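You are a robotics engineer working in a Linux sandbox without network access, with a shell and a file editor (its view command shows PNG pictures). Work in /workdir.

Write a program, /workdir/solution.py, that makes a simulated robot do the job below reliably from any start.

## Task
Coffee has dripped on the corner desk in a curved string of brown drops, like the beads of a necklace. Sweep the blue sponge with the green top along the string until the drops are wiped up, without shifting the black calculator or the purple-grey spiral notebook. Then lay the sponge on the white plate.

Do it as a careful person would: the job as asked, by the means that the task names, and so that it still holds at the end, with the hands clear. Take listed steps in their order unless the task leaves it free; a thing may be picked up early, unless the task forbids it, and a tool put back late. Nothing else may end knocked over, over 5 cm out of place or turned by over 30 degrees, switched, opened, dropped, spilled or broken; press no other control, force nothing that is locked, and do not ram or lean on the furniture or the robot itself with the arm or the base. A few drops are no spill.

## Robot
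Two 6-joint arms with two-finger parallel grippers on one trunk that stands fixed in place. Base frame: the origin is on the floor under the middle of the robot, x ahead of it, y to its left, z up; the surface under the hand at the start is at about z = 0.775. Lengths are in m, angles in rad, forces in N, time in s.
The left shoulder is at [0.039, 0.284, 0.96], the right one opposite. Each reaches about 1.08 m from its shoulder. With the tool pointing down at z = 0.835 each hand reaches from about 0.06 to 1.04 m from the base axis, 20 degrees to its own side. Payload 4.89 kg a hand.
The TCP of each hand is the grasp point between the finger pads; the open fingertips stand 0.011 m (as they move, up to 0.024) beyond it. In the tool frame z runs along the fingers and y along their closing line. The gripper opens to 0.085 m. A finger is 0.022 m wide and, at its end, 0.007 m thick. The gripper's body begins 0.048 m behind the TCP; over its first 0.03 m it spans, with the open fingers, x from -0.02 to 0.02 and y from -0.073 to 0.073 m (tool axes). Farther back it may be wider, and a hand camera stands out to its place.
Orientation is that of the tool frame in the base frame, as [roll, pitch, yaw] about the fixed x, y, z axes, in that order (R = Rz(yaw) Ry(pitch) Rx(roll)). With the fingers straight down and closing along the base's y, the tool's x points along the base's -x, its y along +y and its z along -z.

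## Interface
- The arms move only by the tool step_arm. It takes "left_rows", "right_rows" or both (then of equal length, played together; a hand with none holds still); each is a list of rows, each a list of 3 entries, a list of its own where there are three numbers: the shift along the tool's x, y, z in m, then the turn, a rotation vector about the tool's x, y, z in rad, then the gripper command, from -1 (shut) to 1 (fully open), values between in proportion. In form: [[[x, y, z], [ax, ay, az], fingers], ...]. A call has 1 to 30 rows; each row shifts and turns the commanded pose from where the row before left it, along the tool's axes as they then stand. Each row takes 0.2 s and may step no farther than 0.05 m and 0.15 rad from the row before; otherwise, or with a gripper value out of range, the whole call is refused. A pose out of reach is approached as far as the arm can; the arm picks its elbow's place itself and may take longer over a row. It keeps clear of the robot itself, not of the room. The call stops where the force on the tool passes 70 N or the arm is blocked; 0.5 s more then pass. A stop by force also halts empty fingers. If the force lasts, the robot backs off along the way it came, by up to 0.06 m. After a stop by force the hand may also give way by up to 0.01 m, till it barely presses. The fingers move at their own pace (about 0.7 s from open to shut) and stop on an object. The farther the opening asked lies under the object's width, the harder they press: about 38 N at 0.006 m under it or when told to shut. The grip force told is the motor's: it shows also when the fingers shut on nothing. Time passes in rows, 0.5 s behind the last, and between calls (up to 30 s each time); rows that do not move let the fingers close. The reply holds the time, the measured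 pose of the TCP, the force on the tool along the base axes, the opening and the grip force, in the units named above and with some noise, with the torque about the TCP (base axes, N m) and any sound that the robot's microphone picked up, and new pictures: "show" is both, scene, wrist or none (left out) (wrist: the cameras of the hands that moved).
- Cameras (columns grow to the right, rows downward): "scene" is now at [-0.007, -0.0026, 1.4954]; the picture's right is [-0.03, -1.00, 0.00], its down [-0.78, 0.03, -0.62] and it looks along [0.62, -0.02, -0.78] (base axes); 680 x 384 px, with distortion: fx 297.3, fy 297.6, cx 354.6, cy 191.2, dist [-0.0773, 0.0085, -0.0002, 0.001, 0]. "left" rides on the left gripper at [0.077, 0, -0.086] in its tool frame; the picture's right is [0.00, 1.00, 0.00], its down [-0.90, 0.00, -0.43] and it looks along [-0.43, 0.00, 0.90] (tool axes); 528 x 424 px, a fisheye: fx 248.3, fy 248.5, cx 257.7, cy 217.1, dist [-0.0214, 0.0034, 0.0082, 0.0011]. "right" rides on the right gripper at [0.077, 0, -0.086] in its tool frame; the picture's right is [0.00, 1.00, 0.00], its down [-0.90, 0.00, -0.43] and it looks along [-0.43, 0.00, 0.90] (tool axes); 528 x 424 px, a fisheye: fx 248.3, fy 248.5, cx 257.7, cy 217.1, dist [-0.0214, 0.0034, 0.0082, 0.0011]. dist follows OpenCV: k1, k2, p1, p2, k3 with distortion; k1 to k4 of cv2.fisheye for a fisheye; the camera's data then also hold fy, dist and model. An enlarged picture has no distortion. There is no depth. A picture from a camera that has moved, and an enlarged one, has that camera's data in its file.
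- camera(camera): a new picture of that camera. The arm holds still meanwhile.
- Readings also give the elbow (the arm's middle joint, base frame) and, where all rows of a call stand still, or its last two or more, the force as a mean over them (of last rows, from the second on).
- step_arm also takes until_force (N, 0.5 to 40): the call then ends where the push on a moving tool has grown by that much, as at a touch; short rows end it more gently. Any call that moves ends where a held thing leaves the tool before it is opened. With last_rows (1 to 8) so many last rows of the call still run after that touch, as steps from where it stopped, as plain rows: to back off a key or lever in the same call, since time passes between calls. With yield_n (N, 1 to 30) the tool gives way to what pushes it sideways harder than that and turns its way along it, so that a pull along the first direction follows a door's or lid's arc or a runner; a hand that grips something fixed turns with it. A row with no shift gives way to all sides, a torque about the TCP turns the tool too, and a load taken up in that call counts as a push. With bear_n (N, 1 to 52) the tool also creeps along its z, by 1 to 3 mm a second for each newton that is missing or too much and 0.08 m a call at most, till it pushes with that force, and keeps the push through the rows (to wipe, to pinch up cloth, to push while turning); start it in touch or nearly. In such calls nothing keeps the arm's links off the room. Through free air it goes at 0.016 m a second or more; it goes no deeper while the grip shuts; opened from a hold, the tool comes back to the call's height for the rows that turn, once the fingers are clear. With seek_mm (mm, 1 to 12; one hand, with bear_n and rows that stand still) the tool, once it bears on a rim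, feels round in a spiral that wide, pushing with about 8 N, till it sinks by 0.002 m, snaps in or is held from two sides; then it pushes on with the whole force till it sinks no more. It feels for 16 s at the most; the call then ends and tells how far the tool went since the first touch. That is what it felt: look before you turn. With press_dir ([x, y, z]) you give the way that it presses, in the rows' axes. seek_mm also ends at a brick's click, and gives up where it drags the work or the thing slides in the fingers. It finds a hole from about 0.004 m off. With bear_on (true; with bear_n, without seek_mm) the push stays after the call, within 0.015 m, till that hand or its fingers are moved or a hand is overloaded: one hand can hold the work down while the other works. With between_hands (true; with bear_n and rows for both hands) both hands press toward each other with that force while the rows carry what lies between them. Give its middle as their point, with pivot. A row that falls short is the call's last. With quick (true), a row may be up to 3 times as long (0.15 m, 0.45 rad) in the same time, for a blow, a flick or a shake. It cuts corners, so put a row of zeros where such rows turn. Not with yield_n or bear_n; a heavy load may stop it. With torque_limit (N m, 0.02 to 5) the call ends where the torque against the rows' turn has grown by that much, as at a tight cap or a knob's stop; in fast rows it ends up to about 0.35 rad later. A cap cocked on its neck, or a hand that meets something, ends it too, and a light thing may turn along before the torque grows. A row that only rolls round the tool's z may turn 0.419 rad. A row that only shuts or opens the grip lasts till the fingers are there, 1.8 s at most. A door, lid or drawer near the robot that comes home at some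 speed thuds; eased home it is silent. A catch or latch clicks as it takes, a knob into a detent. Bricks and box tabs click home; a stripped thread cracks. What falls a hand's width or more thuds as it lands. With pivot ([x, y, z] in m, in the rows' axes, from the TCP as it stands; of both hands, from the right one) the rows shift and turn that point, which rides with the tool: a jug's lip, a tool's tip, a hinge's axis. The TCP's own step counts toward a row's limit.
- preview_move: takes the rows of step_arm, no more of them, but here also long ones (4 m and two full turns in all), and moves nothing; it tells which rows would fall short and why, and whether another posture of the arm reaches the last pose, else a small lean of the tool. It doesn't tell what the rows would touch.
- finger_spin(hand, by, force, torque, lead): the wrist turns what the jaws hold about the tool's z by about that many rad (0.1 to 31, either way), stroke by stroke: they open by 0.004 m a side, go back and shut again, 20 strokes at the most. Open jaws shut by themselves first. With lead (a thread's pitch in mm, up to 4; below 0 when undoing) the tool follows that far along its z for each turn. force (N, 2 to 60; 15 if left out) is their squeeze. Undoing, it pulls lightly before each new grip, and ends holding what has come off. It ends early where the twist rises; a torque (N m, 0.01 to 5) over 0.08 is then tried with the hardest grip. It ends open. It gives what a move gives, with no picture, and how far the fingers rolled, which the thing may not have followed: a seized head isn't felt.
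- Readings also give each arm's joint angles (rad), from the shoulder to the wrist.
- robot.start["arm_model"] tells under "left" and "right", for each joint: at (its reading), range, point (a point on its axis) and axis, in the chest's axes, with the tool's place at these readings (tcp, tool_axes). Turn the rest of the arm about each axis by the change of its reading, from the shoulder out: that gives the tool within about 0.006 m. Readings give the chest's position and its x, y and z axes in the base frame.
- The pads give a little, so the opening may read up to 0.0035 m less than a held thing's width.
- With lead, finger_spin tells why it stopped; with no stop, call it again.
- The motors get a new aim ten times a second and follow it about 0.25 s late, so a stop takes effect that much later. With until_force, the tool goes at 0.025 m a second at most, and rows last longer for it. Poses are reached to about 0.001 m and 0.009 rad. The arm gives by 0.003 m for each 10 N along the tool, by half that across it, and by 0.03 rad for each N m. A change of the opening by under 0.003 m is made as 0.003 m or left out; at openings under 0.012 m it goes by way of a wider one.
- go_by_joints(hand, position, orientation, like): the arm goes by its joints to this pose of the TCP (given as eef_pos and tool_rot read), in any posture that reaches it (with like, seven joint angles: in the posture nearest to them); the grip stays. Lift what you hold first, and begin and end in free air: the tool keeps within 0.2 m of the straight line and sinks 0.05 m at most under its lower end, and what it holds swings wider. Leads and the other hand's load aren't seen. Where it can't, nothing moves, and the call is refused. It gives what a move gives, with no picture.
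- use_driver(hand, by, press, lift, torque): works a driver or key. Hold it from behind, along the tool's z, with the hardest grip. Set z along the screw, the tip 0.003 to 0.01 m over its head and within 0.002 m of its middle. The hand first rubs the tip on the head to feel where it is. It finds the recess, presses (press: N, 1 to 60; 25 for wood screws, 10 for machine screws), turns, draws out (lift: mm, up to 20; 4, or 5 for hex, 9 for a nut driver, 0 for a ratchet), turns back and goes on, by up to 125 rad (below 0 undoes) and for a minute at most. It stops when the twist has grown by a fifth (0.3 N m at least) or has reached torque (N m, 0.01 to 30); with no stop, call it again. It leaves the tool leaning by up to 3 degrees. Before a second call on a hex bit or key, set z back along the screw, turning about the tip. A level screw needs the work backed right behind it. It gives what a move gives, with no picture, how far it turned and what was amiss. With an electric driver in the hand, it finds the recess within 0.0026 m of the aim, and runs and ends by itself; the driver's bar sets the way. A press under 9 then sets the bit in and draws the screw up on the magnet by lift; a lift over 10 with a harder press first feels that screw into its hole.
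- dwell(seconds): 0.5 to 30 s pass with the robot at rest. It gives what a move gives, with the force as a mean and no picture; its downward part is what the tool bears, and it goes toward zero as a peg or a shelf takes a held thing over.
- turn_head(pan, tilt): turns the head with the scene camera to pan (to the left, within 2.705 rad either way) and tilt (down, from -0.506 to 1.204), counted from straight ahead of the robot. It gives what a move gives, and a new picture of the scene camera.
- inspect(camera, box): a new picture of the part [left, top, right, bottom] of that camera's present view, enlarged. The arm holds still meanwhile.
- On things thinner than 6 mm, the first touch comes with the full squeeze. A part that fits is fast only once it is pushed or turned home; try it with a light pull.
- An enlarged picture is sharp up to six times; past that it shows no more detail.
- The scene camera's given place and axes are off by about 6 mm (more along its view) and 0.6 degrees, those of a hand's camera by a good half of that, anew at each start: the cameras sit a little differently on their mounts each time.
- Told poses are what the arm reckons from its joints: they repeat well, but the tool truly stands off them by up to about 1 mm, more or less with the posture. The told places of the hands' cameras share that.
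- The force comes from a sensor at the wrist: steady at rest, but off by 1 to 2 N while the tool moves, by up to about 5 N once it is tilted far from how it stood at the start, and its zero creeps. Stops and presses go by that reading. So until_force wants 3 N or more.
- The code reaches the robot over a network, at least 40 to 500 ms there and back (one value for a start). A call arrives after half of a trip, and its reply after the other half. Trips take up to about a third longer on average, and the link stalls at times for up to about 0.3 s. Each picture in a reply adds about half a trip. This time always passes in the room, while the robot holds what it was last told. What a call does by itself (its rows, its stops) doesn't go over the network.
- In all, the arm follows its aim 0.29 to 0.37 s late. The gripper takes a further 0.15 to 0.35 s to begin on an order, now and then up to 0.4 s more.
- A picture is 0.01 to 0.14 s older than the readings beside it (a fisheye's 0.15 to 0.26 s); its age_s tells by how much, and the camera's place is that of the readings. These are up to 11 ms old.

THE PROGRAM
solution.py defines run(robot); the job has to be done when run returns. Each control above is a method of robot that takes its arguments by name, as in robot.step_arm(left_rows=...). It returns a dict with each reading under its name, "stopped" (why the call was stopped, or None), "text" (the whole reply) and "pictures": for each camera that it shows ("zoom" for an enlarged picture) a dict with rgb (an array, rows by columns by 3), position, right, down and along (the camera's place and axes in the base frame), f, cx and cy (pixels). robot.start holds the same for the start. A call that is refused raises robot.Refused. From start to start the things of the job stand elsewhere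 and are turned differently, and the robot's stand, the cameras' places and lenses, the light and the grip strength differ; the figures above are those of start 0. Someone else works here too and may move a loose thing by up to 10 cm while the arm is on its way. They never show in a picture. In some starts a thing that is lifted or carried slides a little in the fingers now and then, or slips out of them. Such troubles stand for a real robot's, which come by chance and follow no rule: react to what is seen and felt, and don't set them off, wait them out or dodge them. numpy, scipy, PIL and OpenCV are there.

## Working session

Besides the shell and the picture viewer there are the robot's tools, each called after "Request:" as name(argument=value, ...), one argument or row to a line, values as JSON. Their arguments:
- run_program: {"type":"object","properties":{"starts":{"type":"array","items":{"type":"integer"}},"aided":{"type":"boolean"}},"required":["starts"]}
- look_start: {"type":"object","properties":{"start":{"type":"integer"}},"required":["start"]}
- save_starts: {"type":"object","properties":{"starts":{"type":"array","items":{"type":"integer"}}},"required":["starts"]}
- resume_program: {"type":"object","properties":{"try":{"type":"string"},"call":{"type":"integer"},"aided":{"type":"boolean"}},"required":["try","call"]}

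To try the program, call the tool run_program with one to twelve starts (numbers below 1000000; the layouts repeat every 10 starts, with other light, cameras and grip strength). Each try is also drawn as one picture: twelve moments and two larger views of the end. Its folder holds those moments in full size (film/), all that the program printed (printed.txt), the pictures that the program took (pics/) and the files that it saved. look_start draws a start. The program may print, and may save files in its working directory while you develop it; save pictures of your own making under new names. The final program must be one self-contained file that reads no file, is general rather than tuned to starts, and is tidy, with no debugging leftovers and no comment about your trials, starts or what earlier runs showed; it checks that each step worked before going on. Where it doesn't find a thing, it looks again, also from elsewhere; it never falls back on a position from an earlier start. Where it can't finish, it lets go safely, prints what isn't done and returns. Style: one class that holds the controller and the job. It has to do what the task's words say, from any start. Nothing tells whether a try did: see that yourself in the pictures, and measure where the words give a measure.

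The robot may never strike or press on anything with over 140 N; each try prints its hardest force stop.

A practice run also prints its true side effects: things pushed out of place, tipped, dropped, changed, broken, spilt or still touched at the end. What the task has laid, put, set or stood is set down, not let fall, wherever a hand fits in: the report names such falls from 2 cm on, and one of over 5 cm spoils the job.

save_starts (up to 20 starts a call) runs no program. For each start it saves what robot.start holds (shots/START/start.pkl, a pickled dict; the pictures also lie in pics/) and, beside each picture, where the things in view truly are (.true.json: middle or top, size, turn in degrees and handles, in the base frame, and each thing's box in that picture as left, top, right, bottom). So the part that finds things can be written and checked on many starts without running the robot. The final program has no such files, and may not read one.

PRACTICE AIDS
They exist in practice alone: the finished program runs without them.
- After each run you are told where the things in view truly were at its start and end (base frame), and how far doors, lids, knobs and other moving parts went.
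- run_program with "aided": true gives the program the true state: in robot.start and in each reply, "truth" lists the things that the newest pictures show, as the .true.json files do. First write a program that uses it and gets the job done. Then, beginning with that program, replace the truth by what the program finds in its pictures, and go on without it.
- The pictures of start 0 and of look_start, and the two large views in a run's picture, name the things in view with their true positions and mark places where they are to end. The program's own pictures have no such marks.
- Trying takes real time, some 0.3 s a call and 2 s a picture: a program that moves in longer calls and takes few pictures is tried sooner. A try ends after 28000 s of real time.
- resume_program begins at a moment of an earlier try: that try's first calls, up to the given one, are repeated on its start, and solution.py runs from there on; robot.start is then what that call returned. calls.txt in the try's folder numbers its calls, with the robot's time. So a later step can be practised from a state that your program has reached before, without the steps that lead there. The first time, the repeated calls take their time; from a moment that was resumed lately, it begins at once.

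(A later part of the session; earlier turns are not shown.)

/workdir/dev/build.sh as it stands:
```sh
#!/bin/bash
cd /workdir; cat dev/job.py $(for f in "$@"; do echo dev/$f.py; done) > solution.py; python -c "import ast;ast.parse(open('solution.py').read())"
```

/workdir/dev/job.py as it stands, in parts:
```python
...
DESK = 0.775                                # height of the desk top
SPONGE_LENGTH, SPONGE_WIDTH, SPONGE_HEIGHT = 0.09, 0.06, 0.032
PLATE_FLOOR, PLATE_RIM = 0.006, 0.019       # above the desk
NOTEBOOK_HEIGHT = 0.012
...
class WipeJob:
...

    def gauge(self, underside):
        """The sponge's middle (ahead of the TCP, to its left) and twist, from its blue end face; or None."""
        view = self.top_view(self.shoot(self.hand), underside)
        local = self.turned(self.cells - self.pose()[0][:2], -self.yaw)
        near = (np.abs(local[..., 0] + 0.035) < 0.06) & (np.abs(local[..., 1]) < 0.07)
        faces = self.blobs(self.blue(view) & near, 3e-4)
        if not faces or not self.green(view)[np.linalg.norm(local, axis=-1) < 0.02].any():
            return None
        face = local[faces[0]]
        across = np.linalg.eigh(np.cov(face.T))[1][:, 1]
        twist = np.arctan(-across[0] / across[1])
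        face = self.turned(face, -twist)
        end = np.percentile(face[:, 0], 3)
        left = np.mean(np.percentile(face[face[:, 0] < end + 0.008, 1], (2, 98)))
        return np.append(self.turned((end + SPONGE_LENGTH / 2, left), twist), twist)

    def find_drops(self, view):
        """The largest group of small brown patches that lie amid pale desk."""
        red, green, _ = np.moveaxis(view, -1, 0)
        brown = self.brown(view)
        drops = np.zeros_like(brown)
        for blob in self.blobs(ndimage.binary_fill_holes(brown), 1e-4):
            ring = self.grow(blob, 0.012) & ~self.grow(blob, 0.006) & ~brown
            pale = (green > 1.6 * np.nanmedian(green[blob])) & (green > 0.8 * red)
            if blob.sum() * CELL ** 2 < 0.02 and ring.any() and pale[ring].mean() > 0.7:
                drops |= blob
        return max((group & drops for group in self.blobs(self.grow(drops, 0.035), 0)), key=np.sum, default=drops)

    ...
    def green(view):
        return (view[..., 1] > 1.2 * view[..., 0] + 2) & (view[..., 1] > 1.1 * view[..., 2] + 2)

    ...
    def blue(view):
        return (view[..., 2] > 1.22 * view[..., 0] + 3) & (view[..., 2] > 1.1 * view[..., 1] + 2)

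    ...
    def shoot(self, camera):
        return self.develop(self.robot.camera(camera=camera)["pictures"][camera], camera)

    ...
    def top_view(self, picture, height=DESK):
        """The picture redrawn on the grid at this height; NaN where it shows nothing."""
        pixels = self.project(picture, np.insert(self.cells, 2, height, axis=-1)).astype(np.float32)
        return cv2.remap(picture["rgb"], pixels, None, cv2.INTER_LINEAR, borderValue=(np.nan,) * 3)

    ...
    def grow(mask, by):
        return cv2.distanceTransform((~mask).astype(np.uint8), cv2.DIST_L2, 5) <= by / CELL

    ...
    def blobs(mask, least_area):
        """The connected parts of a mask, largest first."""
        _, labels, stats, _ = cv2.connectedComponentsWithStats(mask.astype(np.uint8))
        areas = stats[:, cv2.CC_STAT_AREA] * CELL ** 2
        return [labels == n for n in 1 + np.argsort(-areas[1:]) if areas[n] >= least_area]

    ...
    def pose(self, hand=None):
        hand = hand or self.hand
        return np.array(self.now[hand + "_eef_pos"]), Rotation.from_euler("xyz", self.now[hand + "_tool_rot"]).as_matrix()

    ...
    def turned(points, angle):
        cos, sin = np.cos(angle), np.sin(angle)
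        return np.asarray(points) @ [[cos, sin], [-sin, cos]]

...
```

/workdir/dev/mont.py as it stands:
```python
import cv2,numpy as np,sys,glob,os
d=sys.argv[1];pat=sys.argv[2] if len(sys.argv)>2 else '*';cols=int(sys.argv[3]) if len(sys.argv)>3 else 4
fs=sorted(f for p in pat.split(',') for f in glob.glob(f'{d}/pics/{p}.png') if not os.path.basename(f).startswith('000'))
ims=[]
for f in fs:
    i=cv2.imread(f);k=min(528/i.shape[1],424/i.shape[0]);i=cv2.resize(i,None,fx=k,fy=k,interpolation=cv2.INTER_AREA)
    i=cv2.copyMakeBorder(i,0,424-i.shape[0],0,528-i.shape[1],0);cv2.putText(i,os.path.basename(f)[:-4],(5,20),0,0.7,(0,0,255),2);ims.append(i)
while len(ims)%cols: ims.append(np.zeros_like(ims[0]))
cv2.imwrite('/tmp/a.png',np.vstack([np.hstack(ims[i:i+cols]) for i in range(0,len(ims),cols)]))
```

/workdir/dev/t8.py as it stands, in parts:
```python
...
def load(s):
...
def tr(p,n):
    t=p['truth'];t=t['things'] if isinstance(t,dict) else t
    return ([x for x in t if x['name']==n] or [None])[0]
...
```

View /workdir/runs/005_start34/film.png

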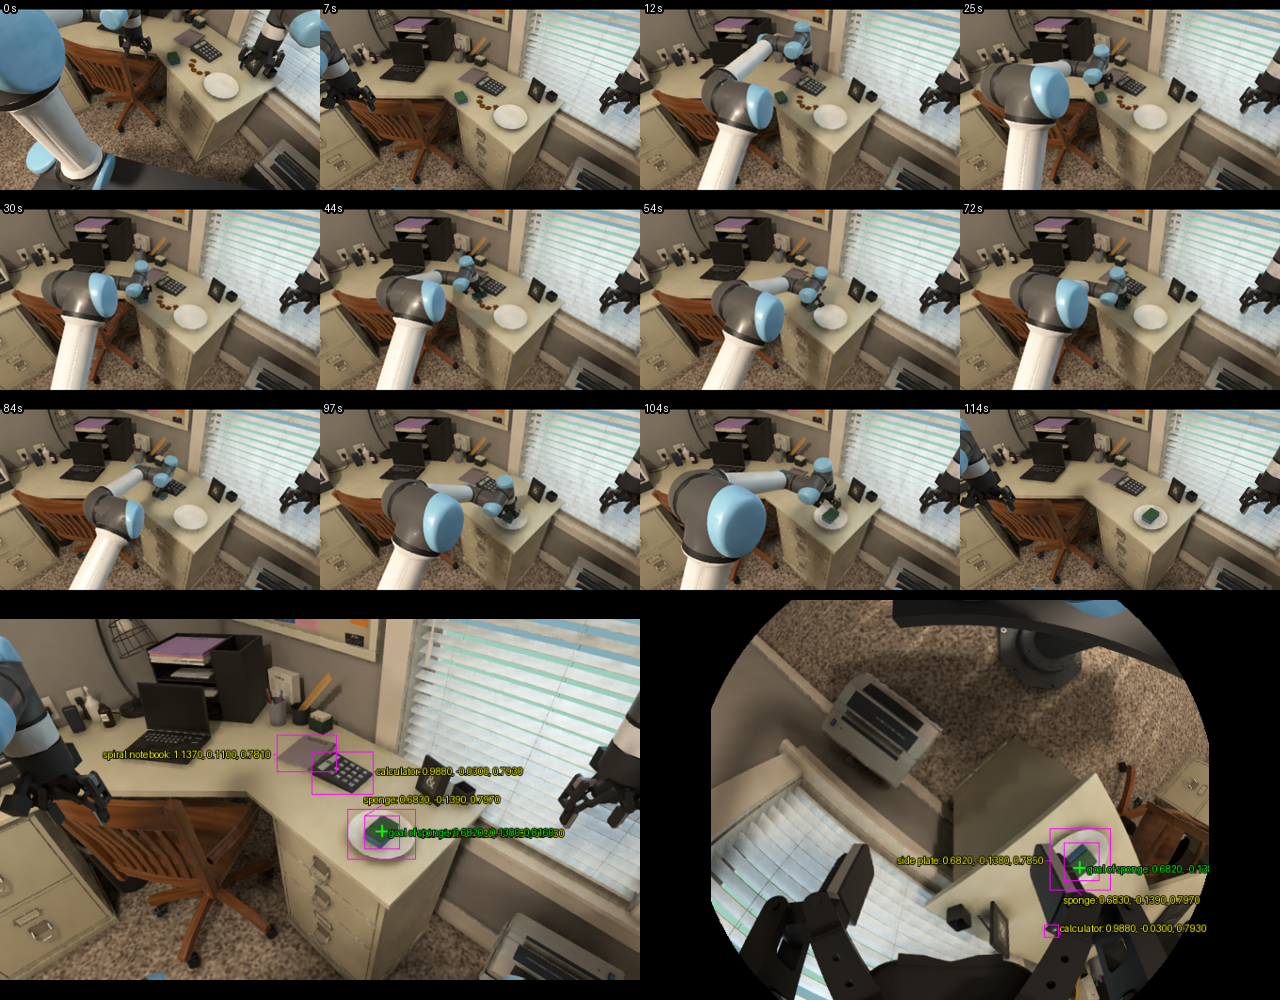

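```bash
cd /workdir/runs; ls 005_start34 005_start34/pics; cat 005_start34/log.txt; echo; cat 005_start35/log.txt
```

```text
005_start34:
calls.txt
film
film.png
keep.pkl
log.txt
pics
printed.txt
solution.py

005_start34/pics:
000_left.json
000_left.png
000_right.json
000_right.png
000_scene.json
000_scene.png
003_scene.json
003_scene.png
004_scene.json
004_scene.png
005_zoom.json
005_zoom.png
006_zoom.json
006_zoom.png
010_left.json
010_left.png
013_left.json
013_left.png
015_left.json
015_left.png
016_left.json
016_left.png
019_left.json
019_left.png
023_left.json
023_left.png
025_left.json
025_left.png
028_left.json
028_left.png
029_zoom.json
029_zoom.png
030_zoom.json
030_zoom.png
032_left.json
032_left.png
036_left.json
036_left.png
038_left.json
038_left.png
042_left.json
042_left.png
045_left.json
045_left.png
049_left.json
049_left.png
053_left.json
053_left.png
054_zoom.json
054_zoom.png
055_zoom.json
055_zoom.png
056_zoom.json
056_zoom.png
059_left.json
059_left.png
060_zoom.json
060_zoom.png
068_left.json
068_left.png
069_zoom.json
069_zoom.png
070_left.json
070_left.png
[6] sponge scene [0.8759, 0.1752, 0.4636]
[21] plate scene [0.6849, -0.1361, 0.0997]
[21] sponge left [0.8519, 0.1752, 0.4636]
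[21] sponge left [0.8519, 0.1752, 0.4636]
[21] grasp [0.8488, 0.1737, 0.806] 0.4636 (0.3, 0)
[25] sponge left [0.8521, 0.1749, 0.4636]
[25] grasp [0.8489, 0.1734, 0.806] 0.4636 (0.3, 0)
[30] gauge [0.0052, -0.0004, 0.0089] z 0.8042 F [0.0, -0.4, 0.1] 0.1 0.0804
[33] gauge [0.0049, 0.0008, 0.0195] z 0.8075 F [-0.7, -0.8, 3.4] 7.2 0.0437
[36] gauge [0.0042, 0.0018, 0.016] z 0.844 F [1.1, -0.1, -0.1] 5.7 0.0432
[36] plate scene [0.6848, -0.1365, 0.0995]
[36] dirt scene 3813
[36] plan 27 [[0.8749, 0.057, -0.7957], [0.8331, 0.0503, -0.8657], [0.7862, 0.0258, -0.3407], [0.7803, -0.0175, 0.6393]] [0.02, 0.0001]
[41] gauge [0.0039, 0.001, 0.0044] z 0.8458 F [0.1, 0.1, 0.2] 5.9 0.0432
[46] move True None [0.0004, -0.0002, -0.0044] F [-0.7, -0.5, 4.4]
[46] gauge [0.0052, 0.0012, 0.0198] z 0.8067 F [-0.7, -0.5, 4.4] 7.5 0.0437
[47] move True None [0.0008, -0.0, -0.0005] F [-0.3, -0.2, 5.3]
[47] gauge [0.0053, 0.0012, 0.0235] z 0.8062 F [-0.3, -0.2, 5.3] 7.8 0.0439
[56] move True None [-0.0014, 0.0018, -0.003] F [-2.7, 3.5, 7.4]
[56] gauge [0.0151, 0.0035, 0.003] z 0.8032 F [-2.7, 3.5, 7.4] 8.4 0.0439
[56] plan 27 [[0.8859, 0.046, 0.9193], [0.8341, 0.0503, 0.9193], [0.7862, 0.0228, 0.3943], [0.7773, -0.0295, 0.6393]] [0.023, -0.0003]
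[64] move True None [0.0002, -0.0023, -0.0001] F [-4.6, 0.5, 6.5]
[64] gauge [0.004, 0.0019, -0.0132] z 0.8031 F [-4.6, 0.5, 6.5] 8.2 0.0439
[64] plan 27 [[0.8749, 0.057, -0.7957], [0.8331, 0.0503, -0.7607], [0.7862, 0.0258, -0.2007], [0.7823, -0.0215, 0.7443]] [0.0196, -0.0002]
[77] move True None [0.001, 0.0017, 0.0003] F [-1.9, 3.6, 5.3]
[77] gauge [0.0124, 0.0035, 0.0056] z 0.8034 F [-1.9, 3.6, 5.3] 7.5 0.0439
[77] plan 27 [[0.8859, 0.046, 0.9193], [0.8341, 0.0513, 0.9193], [0.7942, 0.0268, 0.5343], [0.7773, -0.0255, 0.6393]] [0.023, 0.0001]
[84] move True None [-0.0005, -0.0022, -0.0005] F [-4.3, 0.2, 7.0]
[88] gauge [0.0045, 0.0012, 0.0069] z 0.8437 F [0.4, -0.5, -0.7] 6.3 0.0432
[88] plate scene [0.6827, -0.1371, 0.0995]
[88] dirt scene 0
[88] plate scene [0.6827, -0.1372, 0.0995]
[94] gauge [0.004, 0.0019, 0.0102] z 0.8476 F [0.6, -0.1, -1.2] 6.3 0.0432
[94] plate scene [0.6815, -0.1374, 0.0988]
[99] move True None [0.0, -0.0002, -0.0007] F [0.6, -0.3, 1.1]
[107] dirt left 0
[107] plate scene [0.6826, -0.1372, 0.0994]
[107] sponge left [0.6828, -0.1419, 2.4199]
[107] sponge left [0.6855, -0.1374, 2.433]

[7] sponge scene [0.9627, 0.1289, 0.9828]
[21] plate scene [0.7624, -0.1746, 0.1]
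[21] sponge left [0.9496, 0.1329, 0.9828]
[21] sponge left [0.9496, 0.1329, 0.9828]
[21] grasp [0.9468, 0.1305, 0.8076] 0.9828 (0.3, -0.08)
[26] sponge left [0.9489, 0.1316, 0.9828]
[26] grasp [0.9462, 0.1291, 0.8076] 0.9828 (0.3, -0.08)
[32] gauge [0.0043, -0.0006, -0.0034] z 0.8073 F [-0.2, -0.3, -0.4] 0.0 0.0803
[34] gauge [0.0051, -0.0015, -0.0103] z 0.8098 F [-1.3, -0.9, 4.0] 7.1 0.0429
[39] gauge [0.004, -0.0015, -0.0265] z 0.847 F [0.1, -0.2, 0.2] 5.5 0.0423
[39] plate scene [0.7622, -0.1748, 0.0998]
[39] dirt scene 3851
[39] plan 27 [[0.93, 0.0328, 0.4185], [0.8992, 0.0497, 0.9085], [0.8572, 0.0295, -0.1765], [0.8442, -0.0218, -0.3165]] [0.0116, 0.0069]
[44] gauge [0.0039, -0.0018, -0.0263] z 0.8829 F [-0.5, 0.2, 0.5] 6.1 0.0423
[50] move True None [0.0002, -0.0004, -0.0041] F [-1.1, 0.4, 4.0]
[50] gauge [0.0055, -0.0012, -0.0039] z 0.81 F [-1.1, 0.4, 4.0] 7.2 0.0429
[52] move True None [-0.0006, 0.0002, -0.0014] F [-2.5, 0.1, 3.9]
[52] gauge [0.0037, -0.0012, -0.0126] z 0.8086 F [-2.5, 0.1, 3.9] 7.5 0.0429
[62] move True None [0.0005, 0.0024, -0.0021] F [-0.3, 4.4, 5.3]
[62] gauge [0.0044, 0.0003, -0.0325] z 0.8065 F [-0.3, 4.4, 5.3] 8.1 0.0432
[71] move True None [-0.0013, -0.0022, -0.0011] F [-4.1, 1.3, 6.7]
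[71] gauge [0.0034, -0.0002, -0.0233] z 0.8054 F [-4.1, 1.3, 6.7] 8.0 0.0432
[80] move True None [0.0014, 0.0021, 0.0014] F [0.8, 4.6, 4.9]
[80] gauge [0.0038, 0.0002, -0.0423] z 0.8068 F [0.8, 4.6, 4.9] 8.0 0.0432
[89] move True None [-0.001, -0.0019, -0.0014] F [-4.6, 1.6, 6.6]
[93] gauge [0.0039, -0.0018, -0.0401] z 0.8807 F [-0.6, -1.0, 0.1] 5.5 0.0423
[93] plate scene [0.7622, -0.1748, 0.0998]
[93] dirt scene 0
[93] plate scene [0.7622, -0.1748, 0.0998]
[98] gauge [0.0041, -0.0022, -0.0397] z 0.8484 F [0.9, 0.4, 0.2] 5.2 0.0423
[98] plate scene [0.7615, -0.1745, 0.0995]
[103] move True None [-0.0001, -0.0001, -0.0014] F [0.4, -0.2, 2.2]
[110] dirt left 0
[110] plate scene [0.7621, -0.1747, 0.0998]
[110] sponge left [0.7622, -0.1773, 2.415]
[110] sponge left [0.7633, -0.1716, 2.4149]
```

```bash
cd /workdir/dev; python mont.py ../runs/005_start34 '030*,036*,042*,045*,049*,055*,059*,068*' 4
```

```text
(no output)
```

View /tmp/a.png

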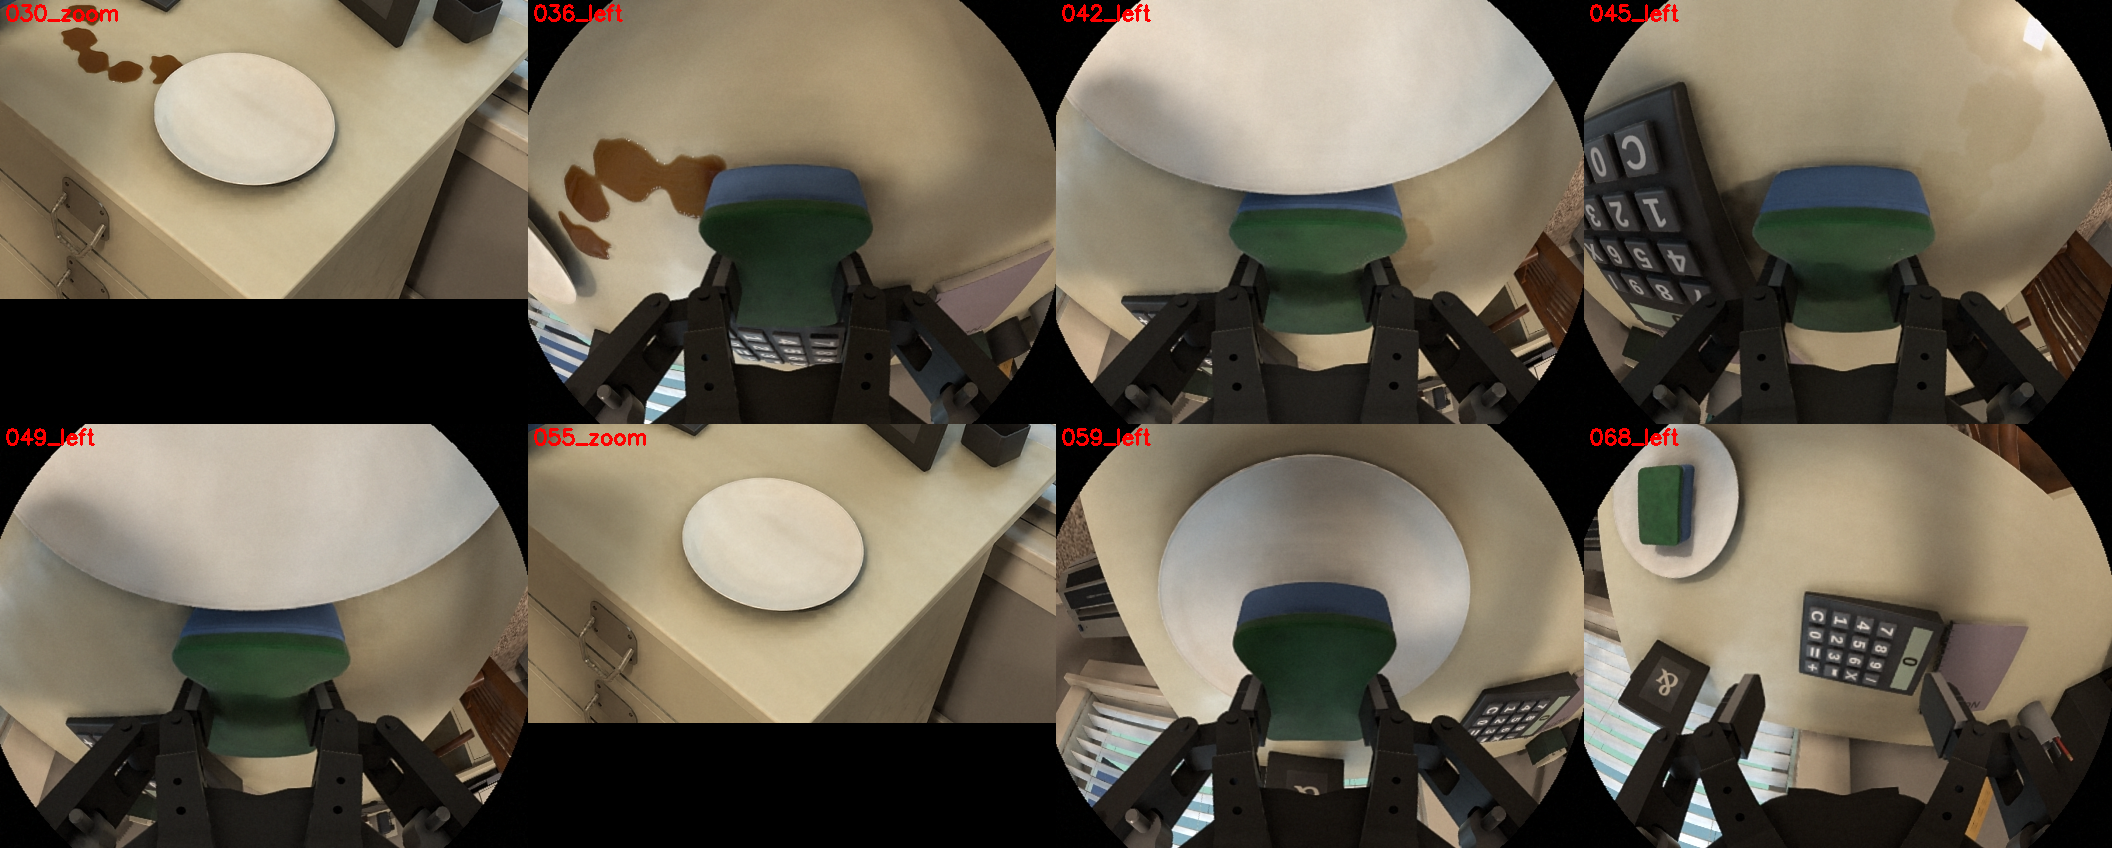

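```bash
cd /workdir/dev; cat > t10.py <<'E'
from t8 import *
def gauge2(self,pic,underside,h=0.025):
    view=self.top_view(pic,underside+h)
    local=self.turned(self.cells-self.pose()[0][:2],-self.yaw)
    near=(np.abs(local[...,0]+0.04)<0.045)&(np.abs(local[...,1])<0.06)
    seam=self.blobs(self.grow(self.blue(view),0.0025)&self.grow(self.green(view),0.0025)&near,5e-5)
    if not seam: return None
    pts=local[seam[0]]
    across=np.linalg.eigh(np.cov(pts.T))[1][:,1]
    twist=np.arctan(-across[0]/across[1])
    pts=self.turned(pts,-twist)
    return np.append(self.turned((np.median(pts[:,0])+SPONGE_LENGTH/2,np.mean(np.percentile(pts[:,1],(2,98)))),twist),twist),np.ptp(pts[:,1])
mm=lambda a:np.round(1000*np.asarray(a),1)
for s in range(20,30):
    j,D,dev=load(s);print(s,end=' ')
    for k in('down','shut','lift','press'):
        p=dev(k);pl,ax=j.pose();j.yaw=np.arctan2(-ax[0,1],ax[1,1])
        g,w=gauge2(j,p,pl[2]-0.037 if k=='lift' else DESK);t=j.turned(np.array(tr(D[k],'sponge')['centre'][:2])-pl[:2],-j.yaw)
        print(k,(*mm(g[:2]-t).tolist(),round(float(g[2]),2),float(mm(w))),end=' ')
    print()
E
python t10.py
```

```text
20 down (-1.9, -0.2, -0.0, 59.7) shut (-2.2, -0.2, 0.0, 59.0) lift (-4.5, 0.0, -0.01, 55.0) press (-2.5, 0.1, -0.01, 58.5) 
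21 down (-0.5, 0.1, -0.01, 58.2) shut (-1.8, 0.3, -0.0, 57.9) lift (-2.2, 0.4, -0.0, 57.9) press (-2.1, -0.3, -0.01, 59.1) 
22 down (-2.0, -0.2, -0.0, 58.6) shut (-2.8, -0.1, -0.01, 57.1) lift (-5.4, -0.3, -0.01, 55.5) press (-2.8, 0.5, 0.0, 57.1) 
23 down (-3.0, 1.6, 0.01, 57.5) shut (-2.9, 0.3, -0.0, 58.9) lift (-4.6, 0.3, 0.02, 57.5) press (-2.7, 0.7, -0.0, 57.9) 
24 down (-2.1, -0.6, -0.0, 59.0) shut (-3.0, -0.1, -0.01, 60.4) lift (-4.3, -0.0, -0.02, 58.4) press (-2.3, 0.1, -0.03, 57.7) 
25 down (-2.5, 0.7, -0.0, 57.4) shut (-2.9, 0.4, 0.0, 58.2) lift (-7.0, 0.3, -0.05, 53.7) press (-3.3, -0.0, 0.0, 55.7) 
26 down (-3.0, -0.0, 0.0, 55.8) shut (-3.5, 0.4, -0.01, 55.8) lift (-4.5, -0.8, -0.01, 55.8) press (-3.8, -0.4, -0.01, 55.1) 
27 down (-2.4, -0.9, -0.0, 56.6) shut (-3.6, -0.7, 0.02, 57.4) lift (-4.7, -0.8, 0.02, 56.6) press (-3.7, -0.6, -0.01, 55.1) 
28 down (-3.3, 0.3, 0.01, 55.7) shut (-3.8, 0.6, 0.03, 56.4) lift (-5.5, 0.6, 0.02, 56.4) press (-4.0, 0.2, 0.0, 56.5) 
29 down (-3.6, -0.8, -0.0, 58.4) shut (-3.6, -0.2, -0.0, 58.4) lift (-6.0, -1.3, -0.01, 55.2) press (-5.0, -0.2, -0.02, 56.4) 
```

```bash
cd /workdir/dev; python - <<'E'
s=open('job.py').read()
a=s.index('    def gauge(self, underside):');b=s.index('    def find_drops(')
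s=s[:a]+'''    def gauge(self, underside):
        """The sponge's middle (ahead of the TCP, to its left) and twist, or None.

        They are read from the seam between green and blue on the end that faces the hand camera.
        """
        view = self.top_view(self.shoot(self.hand), underside + SPONGE_SEAM)
        local = self.turned(self.cells - self.pose()[0][:2], -self.yaw)
        near = (np.abs(local[..., 0] + 0.04) < 0.045) & (np.abs(local[..., 1]) < 0.06)
        green = self.green(view)
        seams = self.blobs(self.grow(self.blue(view), 0.0025) & self.grow(green, 0.0025) & near, 8e-5)
        if not seams or not green[np.linalg.norm(local, axis=-1) < 0.02].any():
            return None
        seam = local[seams[0]]
        across = np.linalg.eigh(np.cov(seam.T))[1][:, 1]
        twist = np.arctan(-across[0] / across[1])
        ahead, left = self.turned(seam, -twist).T
        middle = (np.median(ahead) + SPONGE_LENGTH / 2, np.percentile(left, (2, 98)).mean())
        return np.append(self.turned(middle, twist), twist)

'''+s[b:]
s=s.replace("PLATE_FLOOR, PLATE_RIM =","SPONGE_SEAM = 0.028                         # where the green layer begins, above the underside\nPLATE_FLOOR, PLATE_RIM =")
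open('job.py','w').write(s)
E
./build.sh logger
```

```text
(no output)
```

Request:
run_program(
  starts=[31,32,33,36,37,38,39,44,45,40],
)

```text
start 31: the program ran to its end; ended at 94 s after 56 calls; force stops 0; side effects: none; picture: runs/006_start31/film.png
truly, at the start (base frame, m): sponge middle [0.878, 0.262, 0.791]; side plate middle [0.624, -0.153, 0.785], turned 7.0 degrees; calculator middle [0.942, -0.109, 0.793], turned 41.0 degrees; spiral notebook middle [1.001, 0.127, 0.781], turned -21.0 degrees; small frame middle [0.81, -0.271, 0.842], turned -150.0 degrees; card holder middle [0.788, -0.364, 0.8], turned -150.0 degrees; calculator seven key middle [0.898, -0.124, 0.803], slid to -0.0 (shut 0.0, open 0.003); calculator four key middle [0.917, -0.146, 0.799], slid to -0.0 (shut 0.0, open 0.003)
truly, at the end (base frame, m): sponge middle [0.628, -0.156, 0.797]; side plate middle [0.624, -0.153, 0.785], turned 7.0 degrees; calculator middle [0.942, -0.109, 0.793], turned 41.0 degrees; spiral notebook middle [1.001, 0.127, 0.781], turned -21.0 degrees; blind slat eleven middle [0.785, -0.541, 1.133], turned to 50.0 degrees (shut 0.0, open 68.0); blind slat ten middle [0.785, -0.541, 1.09], turned to 50.0 degrees (shut 0.0, open 68.0); blind slat twelve middle [0.785, -0.541, 1.176], turned to 50.0 degrees (shut 0.0, open 68.0); blind slat nine middle [0.785, -0.541, 1.046], turned to 50.0 degrees (shut 0.0, open 68.0); blind slat thirteen middle [0.785, -0.541, 1.219], turned to 50.0 degrees (shut 0.0, open 68.0); blind slat eight middle [0.785, -0.541, 1.003], turned to 50.0 degrees (shut 0.0, open 68.0); blind slat fourteen middle [0.785, -0.541, 1.263], turned to 50.0 degrees (shut 0.0, open 68.0); blind slat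 seven middle [0.785, -0.541, 0.96], turned to 50.0 degrees (shut 0.0, open 68.0); blind slat fifteen middle [0.785, -0.541, 1.306], turned to 50.0 degrees (shut 0.0, open 68.0); blind slat six middle [0.785, -0.541, 0.916], turned to 50.0 degrees (shut 0.0, open 68.0)
truly, parts that move: calculator seven key slides from 0 (shut) to 3 (open) mm: -0 at the start, -0 to -0 on the way, -0 at the end; calculator four key slides from 0 (shut) to 3 (open) mm: -0 at the start, -0 to -0 on the way, -0 at the end; blind slat eleven turns from 0 (shut) to 68 (open) degrees: 50 at the start, 50 to 50 on the way, 50 at the end; blind slat ten turns from 0 (shut) to 68 (open) degrees: 50 at the start, 50 to 50 on the way, 50 at the end; blind slat twelve turns from 0 (shut) to 68 (open) degrees: 50 at the start, 50 to 50 on the way, 50 at the end; blind slat nine turns from 0 (shut) to 68 (open) degrees: 50 at the start, 50 to 50 on the way, 50 at the end; blind slat thirteen turns from 0 (shut) to 68 (open) degrees: 50 at the start, 50 to 50 on the way, 50 at the end; blind slat eight turns from 0 (shut) to 68 (open) degrees: 50 at the start, 50 to 50 on the way, 50 at the end
Done: the drops are wiped up and the sponge lies on the plate.
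rounds 1 t 94.2

start 32: the program ran to its end; ended at 94 s after 56 calls; force stops 0; side effects: none; picture: runs/006_start32/film.png
truly, at the start (base frame, m): sponge middle [0.918, 0.223, 0.791]; side plate middle [0.599, -0.098, 0.785], turned 149.0 degrees; calculator middle [1.024, -0.085, 0.793], turned -128.0 degrees; spiral notebook middle [1.085, 0.124, 0.781], turned -147.0 degrees; small frame middle [0.845, -0.306, 0.842], turned -150.0 degrees
truly, at the end (base frame, m): sponge middle [0.607, -0.103, 0.797]; side plate middle [0.599, -0.098, 0.785], turned 149.0 degrees; calculator middle [1.024, -0.085, 0.793], turned -128.0 degrees; spiral notebook middle [1.085, 0.124, 0.781], turned -147.0 degrees; blind slat eleven middle [0.821, -0.576, 1.133], turned to 50.0 degrees (shut 0.0, open 68.0); blind slat ten middle [0.821, -0.576, 1.09], turned to 50.0 degrees (shut 0.0, open 68.0); blind slat twelve middle [0.821, -0.576, 1.176], turned to 50.0 degrees (shut 0.0, open 68.0); blind slat nine middle [0.821, -0.576, 1.046], turned to 50.0 degrees (shut 0.0, open 68.0)
truly, parts that move: blind slat eleven turns from 0 (shut) to 68 (open) degrees: 50 at the start, 50 to 50 on the way, 50 at the end; blind slat ten turns from 0 (shut) to 68 (open) degrees: 50 at the start, 50 to 50 on the way, 50 at the end; blind slat twelve turns from 0 (shut) to 68 (open) degrees: 50 at the start, 50 to 50 on the way, 50 at the end; blind slat nine turns from 0 (shut) to 68 (open) degrees: 50 at the start, 50 to 50 on the way, 50 at the end; calculator equals key slides from 0 (shut) to 3 (open) mm: -0 at the start, -0 to -0 on the way, -0 at the end; calculator plus key slides from 0 (shut) to 3 (open) mm: -0 at the start, -0 to -0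 on the way, -0 at the end; calculator zero key slides from 0 (shut) to 3 (open) mm: -0 at the start, -0 to -0 on the way, -0 at the end; calculator clear key slides from 0 (shut) to 3 (open) mm: -0 at the start, -0 to -0 on the way, -0 at the end
Done: the drops are wiped up and the sponge lies on the plate.
rounds 1 t 93.7

start 33: the program ran to its end; ended at 109 s after 56 calls; force stops 0; side effects: none; picture: runs/006_start33/film.png
truly, at the start (base frame, m): sponge middle [0.877, 0.228, 0.791]; side plate middle [0.737, -0.184, 0.785], turned 83.0 degrees; calculator middle [1.016, -0.103, 0.793], turned -52.0 degrees; spiral notebook middle [1.165, 0.154, 0.781], turned 111.0 degrees
truly, at the end (base frame, m): sponge middle [0.742, -0.184, 0.797]; side plate middle [0.737, -0.184, 0.785], turned 83.0 degrees; calculator middle [1.016, -0.103, 0.793], turned -52.0 degrees; spiral notebook middle [1.165, 0.154, 0.781], turned 111.0 degrees
truly, parts that move: calculator seven key slides from 0 (shut) to 3 (open) mm: -0 at the start, -0 to -0 on the way, -0 at the end; calculator four key slides from 0 (shut) to 3 (open) mm: -0 at the start, -0 to -0 on the way, -0 at the end; calculator one key slides from 0 (shut) to 3 (open) mm: -0 at the start, -0 to -0 on the way, -0 at the end; calculator clear key slides from 0 (shut) to 3 (open) mm: -0 at the start, -0 to -0 on the way, -0 at the end; calculator eight key slides from 0 (shut) to 3 (open) mm: -0 at the start, -0 to -0 on the way, -0 at the end; calculator five key slides from 0 (shut) to 3 (open) mm: -0 at the start, -0 to -0 on the way, -0 at the end; calculator two key slides from 0 (shut) to 3 (open) mm: -0 at the start, -0 to -0 on the way, -0 at the end; calculator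 zero key slides from 0 (shut) to 3 (open) mm: -0 at the start, -0 to -0 on the way, -0 at the end
Done: the drops are wiped up and the sponge lies on the plate.
rounds 1 t 108.6

start 36: the program ran to its end; ended at 230 s after 144 calls; force stops 0; side effects: none; picture: runs/006_start36/film.png
truly, at the start (base frame, m): sponge middle [0.765, 0.195, 0.791]; side plate middle [0.613, -0.076, 0.785], turned -167.0 degrees; calculator middle [0.987, -0.015, 0.793], turned 141.0 degrees; spiral notebook middle [1.129, 0.189, 0.781], turned -91.0 degrees; small frame middle [0.881, -0.271, 0.842], turned -150.0 degrees; card holder middle [0.859, -0.364, 0.8], turned -150.0 degrees; blind slat eight middle [0.856, -0.541, 1.003], turned to 50.0 degrees (shut 0.0, open 68.0); blind slat nine middle [0.856, -0.541, 1.046], turned to 50.0 degrees (shut 0.0, open 68.0); blind slat seven middle [0.856, -0.541, 0.96], turned to 50.0 degrees (shut 0.0, open 68.0); blind slat ten middle [0.856, -0.541, 1.09], turned to 50.0 degrees (shut 0.0, open 68.0); blind slat six middle [0.856, -0.541, 0.916], turned to 50.0 degrees (shut 0.0, open 68.0); blind slat eleven middle [0.856, -0.541, 1.133], turned to 50.0 degrees (shut 0.0, open 68.0); blind slat five middle [0.856, -0.541, 0.873], turned to 50.0 degrees (shut 0.0, open 68.0); blind slat twelve middle [0.856, -0.541, 1.176], turned to 50.0 degrees (shut 0.0, open 68.0); calculator eight key middle [0.988, -0.037, 0.803], slid to -0.0 (shut 0.0, open 0.003); calculator seven key middle [1.01, -0.056, 0.803], slid to -0.0 (shut 0.0, open 0.003)
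truly, at the end (base frame, m): sponge middle [0.891, 0.113, 0.791]; side plate middle [0.613, -0.076, 0.785], turned -167.0 degrees; calculator middle [0.987, -0.015, 0.793], turned 141.0 degrees; spiral notebook middle [1.129, 0.189, 0.781], turned -91.0 degrees; calculator times key middle [0.961, 0.021, 0.799], slid to -0.0 (shut 0.0, open 0.003); calculator minus key middle [0.979, 0.044, 0.795], slid to -0.0 (shut 0.0, open 0.003); calculator divide key middle [0.943, -0.001, 0.803], slid to -0.0 (shut 0.0, open 0.003); calculator plus key middle [0.997, 0.066, 0.791], slid to -0.0 (shut 0.0, open 0.003); calculator six key middle [0.983, 0.003, 0.799], slid to -0.0 (shut 0.0, open 0.003); calculator three key middle [1.002, 0.025, 0.795], slid to -0.0 (shut 0.0, open 0.003); calculator nine key middle [0.965, -0.019, 0.803], slid to -0.0 (shut 0.0, open 0.003); calculator equals key middle [1.02, 0.048, 0.791], slid to -0.0 (shut 0.0, open 0.003); calculator five key middle [1.006, -0.015, 0.799], slid to -0.0 (shut 0.0, open 0.003); calculator two key middle [1.024, 0.007, 0.795], slid to -0.0 (shut 0.0, open 0.003); calculator eight key middle [0.988, -0.037, 0.803], slid to -0.0 (shut 0.0, open 0.003); calculator zero key middle [1.042, 0.029, 0.791], slid to -0.0 (shut 0.0, open 0.003)
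truly, parts that move: blind slat eight turns from 0 (shut) to 68 (open) degrees: 50 at the start, 50 to 50 on the way, 50 at the end; blind slat nine turns from 0 (shut) to 68 (open) degrees: 50 at the start, 50 to 50 on the way, 50 at the end; blind slat seven turns from 0 (shut) to 68 (open) degrees: 50 at the start, 50 to 50 on the way, 50 at the end; blind slat ten turns from 0 (shut) to 68 (open) degrees: 50 at the start, 50 to 50 on the way, 50 at the end; blind slat six turns from 0 (shut) to 68 (open) degrees: 50 at the start, 50 to 50 on the way, 50 at the end; blind slat eleven turns from 0 (shut) to 68 (open) degrees: 50 at the start, 50 to 50 on the way, 50 at the end; blind slat five turns from 0 (shut) to 68 (open) degrees: 50 at the start, 50 to 50 on the way, 50 at the end; blind slat twelve turns from 0 (shut) to 68 (open) degrees: 50 at the start, 50 to 50 on the way, 50 at the end
Taking the sponge afresh: the sponge is out of the fingers.
Taking the sponge afresh: the sponge is out of the fingers.
Taking the sponge afresh: the sponge is out of the fingers.
Taking the sponge afresh: the sponge is out of the fingers.
Taking the sponge afresh: the sponge is out of the fingers.
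Taking the sponge afresh: the sponge is out of the fingers.
Taking the sponge afresh: the sponge is out of the fingers.
Taking the sponge afresh: the sponge is out of the fingers.
Not done: the sponge was not brought to rest on the plate. Coffee is left on the desk.
rounds 1 t 229.9

start 37: the program ran to its end; ended at 93 s after 56 calls; force stops 0; side effects: none; picture: runs/006_start37/film.png
truly, at the start (base frame, m): sponge middle [0.94, 0.206, 0.791]; side plate middle [0.721, -0.194, 0.785], turned 16.0 degrees; calculator middle [1.095, -0.112, 0.793], turned 171.0 degrees; spiral notebook middle [1.191, 0.162, 0.781], turned 47.0 degrees; small frame middle [0.916, -0.306, 0.842], turned -150.0 degrees
truly, at the end (base frame, m): sponge middle [0.721, -0.195, 0.797]; side plate middle [0.721, -0.194, 0.785], turned 16.0 degrees; calculator middle [1.095, -0.112, 0.793], turned 171.0 degrees; spiral notebook middle [1.191, 0.162, 0.781], turned 47.0 degrees
truly, parts that move: calculator plus key slides from 0 (shut) to 3 (open) mm: -0 at the start, -0 to -0 on the way, -0 at the end; calculator minus key slides from 0 (shut) to 3 (open) mm: -0 at the start, -0 to -0 on the way, -0 at the end; calculator times key slides from 0 (shut) to 3 (open) mm: -0 at the start, -0 to -0 on the way, -0 at the end; calculator divide key slides from 0 (shut) to 3 (open) mm: -0 at the start, -0 to -0 on the way, -0 at the end; calculator equals key slides from 0 (shut) to 3 (open) mm: -0 at the start, -0 to -0 on the way, -0 at the end; right pedestal top drawer slides from 0 (shut) to 332 (open) mm: 0 at the start, 0 to 0 on the way, 0 at the end; calculator three key slides from 0 (shut) to 3 (open) mm: -0 at the start, -0 to -0 on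 the way, -0 at the end; calculator six key slides from 0 (shut) to 3 (open) mm: -0 at the start, -0 to -0 on the way, -0 at the end
Done: the drops are wiped up and the sponge lies on the plate.
rounds 1 t 93.2

start 38: the program ran to its end; ended at 116 s after 94 calls; force stops 0; side effects: none; picture: runs/006_start38/film.png
truly, at the start (base frame, m): sponge middle [0.904, 0.145, 0.791]; side plate middle [0.662, -0.226, 0.785], turned -58.0 degrees; calculator middle [1.053, -0.083, 0.793], turned 128.0 degrees; spiral notebook middle [1.138, 0.105, 0.781], turned 51.0 degrees; small frame middle [0.916, -0.377, 0.842], turned -150.0 degrees
truly, at the end (base frame, m): sponge middle [0.818, -0.1, 0.791]; side plate middle [0.662, -0.226, 0.785], turned -58.0 degrees; calculator middle [1.053, -0.083, 0.793], turned 128.0 degrees; spiral notebook middle [1.138, 0.105, 0.781], turned 51.0 degrees; calculator nine key middle [1.031, -0.082, 0.803], slid to -0.0 (shut 0.0, open 0.003); calculator eight key middle [1.049, -0.104, 0.803], slid to -0.0 (shut 0.0, open 0.003); right pedestal top drawer middle [0.816, -0.112, 0.619], slid to 0.0 (shut 0.0, open 0.332); calculator seven key middle [1.067, -0.127, 0.803], slid to -0.0 (shut 0.0, open 0.003); small frame middle [0.916, -0.377, 0.842], turned -150.0 degrees; calculator four key middle [1.089, -0.11, 0.799], slid to -0.0 (shut 0.0, open 0.003); card holder middle [0.894, -0.47, 0.8], turned -150.0 degrees; right pedestal middle drawer middle [0.815, -0.111, 0.458], slid to 0.0 (shut 0.0, open 0.332)
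truly, parts that move: calculator divide key slides from 0 (shut) to 3 (open) mm: -0 at the start, -0 to -0 on the way, -0 at the end; calculator nine key slides from 0 (shut) to 3 (open) mm: -0 at the start, -0 to -0 on the way, -0 at the end; calculator times key slides from 0 (shut) to 3 (open) mm: -0 at the start, -0 to -0 on the way, -0 at the end; calculator six key slides from 0 (shut) to 3 (open) mm: -0 at the start, -0 to -0 on the way, -0 at the end; calculator eight key slides from 0 (shut) to 3 (open) mm: -0 at the start, -0 to -0 on the way, -0 at the end; calculator minus key slides from 0 (shut) to 3 (open) mm: -0 at the start, -0 to -0 on the way, -0 at the end; calculator five key slides from 0 (shut) to 3 (open) mm: -0 at the start, -0 to -0 on the way, -0 at the end; calculator three key slides from 0 (shut) to 3 (open) mm: -0 at the start, -0 to -0 on the way, -0 at the end
Taking the sponge afresh: the sponge is out of the fingers.
Taking the sponge afresh: the sponge is not between the fingers.
Taking the sponge afresh: the sponge is not between the fingers.
Taking the sponge afresh: the sponge is not between the fingers.
Taking the sponge afresh: the sponge is not between the fingers.
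Taking the sponge afresh: the sponge is not between the fingers.
Taking the sponge afresh: the sponge is not between the fingers.
Taking the sponge afresh: the sponge is not between the fingers.
Not done: the sponge was not brought to rest on the plate. Coffee is left on the desk.
rounds 0 t 115.7

start 39: the program ran to its end; ended at 105 s after 56 calls; force stops 0; side effects: none; picture: runs/006_start39/film.png
truly, at the start (base frame, m): sponge middle [0.886, 0.202, 0.791]; side plate middle [0.711, -0.207, 0.785], turned 42.0 degrees; calculator middle [0.977, -0.088, 0.793], turned -137.0 degrees; spiral notebook middle [1.101, 0.084, 0.781], turned 0.0 degrees; small frame middle [0.916, -0.306, 0.842], turned -150.0 degrees; card holder middle [0.895, -0.399, 0.8], turned -150.0 degrees; blind slat eight middle [0.891, -0.576, 1.003], turned to 50.0 degrees (shut 0.0, open 68.0); blind slat seven middle [0.891, -0.576, 0.96], turned to 50.0 degrees (shut 0.0, open 68.0); blind slat nine middle [0.891, -0.576, 1.046], turned to 50.0 degrees (shut 0.0, open 68.0); blind slat six middle [0.891, -0.576, 0.916], turned to 50.0 degrees (shut 0.0, open 68.0); blind slat ten middle [0.891, -0.576, 1.09], turned to 50.0 degrees (shut 0.0, open 68.0); blind slat five middle [0.891, -0.576, 0.873], turned to 50.0 degrees (shut 0.0, open 68.0); blind slat eleven middle [0.891, -0.576, 1.133], turned to 50.0 degrees (shut 0.0, open 68.0); blind slat four middle [0.891, -0.576, 0.83], turned to 50.0 degrees (shut 0.0, open 68.0); blind slat twelve middle [0.891, -0.576, 1.176], turned to 50.0 degrees (shut 0.0, open 68.0); blind slat three middle [0.891, -0.576, 0.787], turned to 50.0 degrees (shut 0.0, open 68.0)
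truly, at the end (base frame, m): sponge middle [0.714, -0.207, 0.797]; side plate middle [0.711, -0.207, 0.785], turned 42.0 degrees; calculator middle [0.977, -0.088, 0.793], turned -137.0 degrees; spiral notebook middle [1.101, 0.084, 0.781], turned 0.0 degrees
truly, parts that move: blind slat eight turns from 0 (shut) to 68 (open) degrees: 50 at the start, 50 to 50 on the way, 50 at the end; blind slat seven turns from 0 (shut) to 68 (open) degrees: 50 at the start, 50 to 50 on the way, 50 at the end; blind slat nine turns from 0 (shut) to 68 (open) degrees: 50 at the start, 50 to 50 on the way, 50 at the end; blind slat six turns from 0 (shut) to 68 (open) degrees: 50 at the start, 50 to 50 on the way, 50 at the end; blind slat ten turns from 0 (shut) to 68 (open) degrees: 50 at the start, 50 to 50 on the way, 50 at the end; blind slat five turns from 0 (shut) to 68 (open) degrees: 50 at the start, 50 to 50 on the way, 50 at the end; blind slat eleven turns from 0 (shut) to 68 (open) degrees: 50 at the start, 50 to 50 on the way, 50 at the end; blind slat four turns from 0 (shut) to 68 (open) degrees: 50 at the start, 50 to 50 on the way, 50 at the end
Done: the drops are wiped up and the sponge lies on the plate.
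rounds 1 t 104.8

start 44: the program ran to its end; ended at 124 s after 60 calls; force stops 0; side effects: none; picture: runs/006_start44/film.png
truly, at the start (base frame, m): sponge middle [0.853, 0.175, 0.791]; side plate middle [0.684, -0.138, 0.785], turned -118.0 degrees; calculator middle [0.988, -0.03, 0.793], turned -37.0 degrees; spiral notebook middle [1.137, 0.11, 0.781], turned -119.0 degrees; small frame middle [0.881, -0.342, 0.842], turned -150.0 degrees
truly, at the end (base frame, m): sponge middle [0.689, -0.14, 0.797]; side plate middle [0.684, -0.138, 0.785], turned -118.0 degrees; calculator middle [0.988, -0.03, 0.793], turned -37.0 degrees; spiral notebook middle [1.137, 0.11, 0.781], turned -119.0 degrees
truly, parts that move: calculator one key slides from 0 (shut) to 3 (open) mm: -0 at the start, -0 to -0 on the way, -0 at the end; calculator clear key slides from 0 (shut) to 3 (open) mm: -0 at the start, -0 to -0 on the way, -0 at the end; calculator four key slides from 0 (shut) to 3 (open) mm: -0 at the start, -0 to -0 on the way, -0 at the end; calculator seven key slides from 0 (shut) to 3 (open) mm: -0 at the start, -0 to -0 on the way, -0 at the end; calculator two key slides from 0 (shut) to 3 (open) mm: -0 at the start, -0 to -0 on the way, -0 at the end; calculator zero key slides from 0 (shut) to 3 (open) mm: -0 at the start, -0 to -0 on the way, -0 at the end; calculator five key slides from 0 (shut) to 3 (open) mm: -0 at the start, -0 to -0 on the way, -0 at the end; calculator eight key slides from 0 (shut) to 3 (open) mm: -0 at the start, -0 to -0 on the way, -0 at the end
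Done: the drops are wiped up and the sponge lies on the plate.
rounds 1 t 123.3

start 45: the program ran to its end; ended at 103 s after 60 calls; force stops 0; side effects: none; picture: runs/006_start45/film.png
truly, at the start (base frame, m): sponge middle [0.95, 0.133, 0.791]; side plate middle [0.762, -0.176, 0.785], turned -152.0 degrees; calculator middle [1.064, -0.194, 0.793], turned -135.0 degrees; spiral notebook middle [1.104, 0.026, 0.781], turned -145.0 degrees
truly, at the end (base frame, m): sponge middle [0.766, -0.177, 0.797]; side plate middle [0.762, -0.176, 0.785], turned -152.0 degrees; calculator middle [1.064, -0.194, 0.793], turned -135.0 degrees; spiral notebook middle [1.104, 0.026, 0.781], turned -145.0 degrees
truly, parts that move: calculator clear key slides from 0 (shut) to 3 (open) mm: -0 at the start, -0 to -0 on the way, -0 at the end; calculator zero key slides from 0 (shut) to 3 (open) mm: -0 at the start, -0 to -0 on the way, -0 at the end; calculator equals key slides from 0 (shut) to 3 (open) mm: -0 at the start, -0 to -0 on the way, -0 at the end; calculator plus key slides from 0 (shut) to 3 (open) mm: -0 at the start, -0 to -0 on the way, -0 at the end; calculator one key slides from 0 (shut) to 3 (open) mm: -0 at the start, -0 to -0 on the way, -0 at the end; calculator two key slides from 0 (shut) to 3 (open) mm: -0 at the start, -0 to -0 on the way, -0 at the end; calculator three key slides from 0 (shut) to 3 (open) mm: -0 at the start, -0 to -0 on the way, -0 at the end; calculator minus key slides from 0 (shut) to 3 (open) mm: -0 at the start, -0 to -0 on the way, -0 at the end
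Done: the drops are wiped up and the sponge lies on the plate.
rounds 1 t 102.5

start 40: the program ran to its end; ended at 94 s after 57 calls; force stops 0; side effects: none; picture: runs/006_start40/film.png
truly, at the start (base frame, m): sponge middle [0.822, 0.16, 0.791]; side plate middle [0.617, -0.11, 0.785], turned -110.0 degrees; calculator middle [0.93, -0.112, 0.793], turned -134.0 degrees; spiral notebook middle [1.071, 0.074, 0.781], turned -95.0 degrees; small frame middle [0.881, -0.342, 0.842], turned -150.0 degrees; calculator plus key middle [0.85, -0.096, 0.791], slid to -0.0 (shut 0.0, open 0.003)
truly, at the end (base frame, m): sponge middle [0.619, -0.113, 0.797]; side plate middle [0.617, -0.11, 0.785], turned -111.0 degrees; calculator middle [0.93, -0.112, 0.793], turned -134.0 degrees; spiral notebook middle [1.071, 0.074, 0.781], turned -95.0 degrees
truly, parts that move: calculator plus key slides from 0 (shut) to 3 (open) mm: -0 at the start, -0 to -0 on the way, -0 at the end; calculator zero key slides from 0 (shut) to 3 (open) mm: -0 at the start, -0 to -0 on the way, -0 at the end; calculator clear key slides from 0 (shut) to 3 (open) mm: -0 at the start, -0 to -0 on the way, -0 at the end; calculator equals key slides from 0 (shut) to 3 (open) mm: -0 at the start, -0 to -0 on the way, -0 at the end; calculator two key slides from 0 (shut) to 3 (open) mm: -0 at the start, -0 to -0 on the way, -0 at the end; calculator one key slides from 0 (shut) to 3 (open) mm: -0 at the start, -0 to -0 on the way, -0 at the end; calculator three key slides from 0 (shut) to 3 (open) mm: -0 at the start, -0 to -0 on the way, -0 at the end; calculator five key slides from 0 (shut) to 3 (open) mm: -0 at the start, -0 to -0 on the way, -0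 at the end
Done: the drops are wiped up and the sponge lies on the plate.
rounds 1 t 94.1
```

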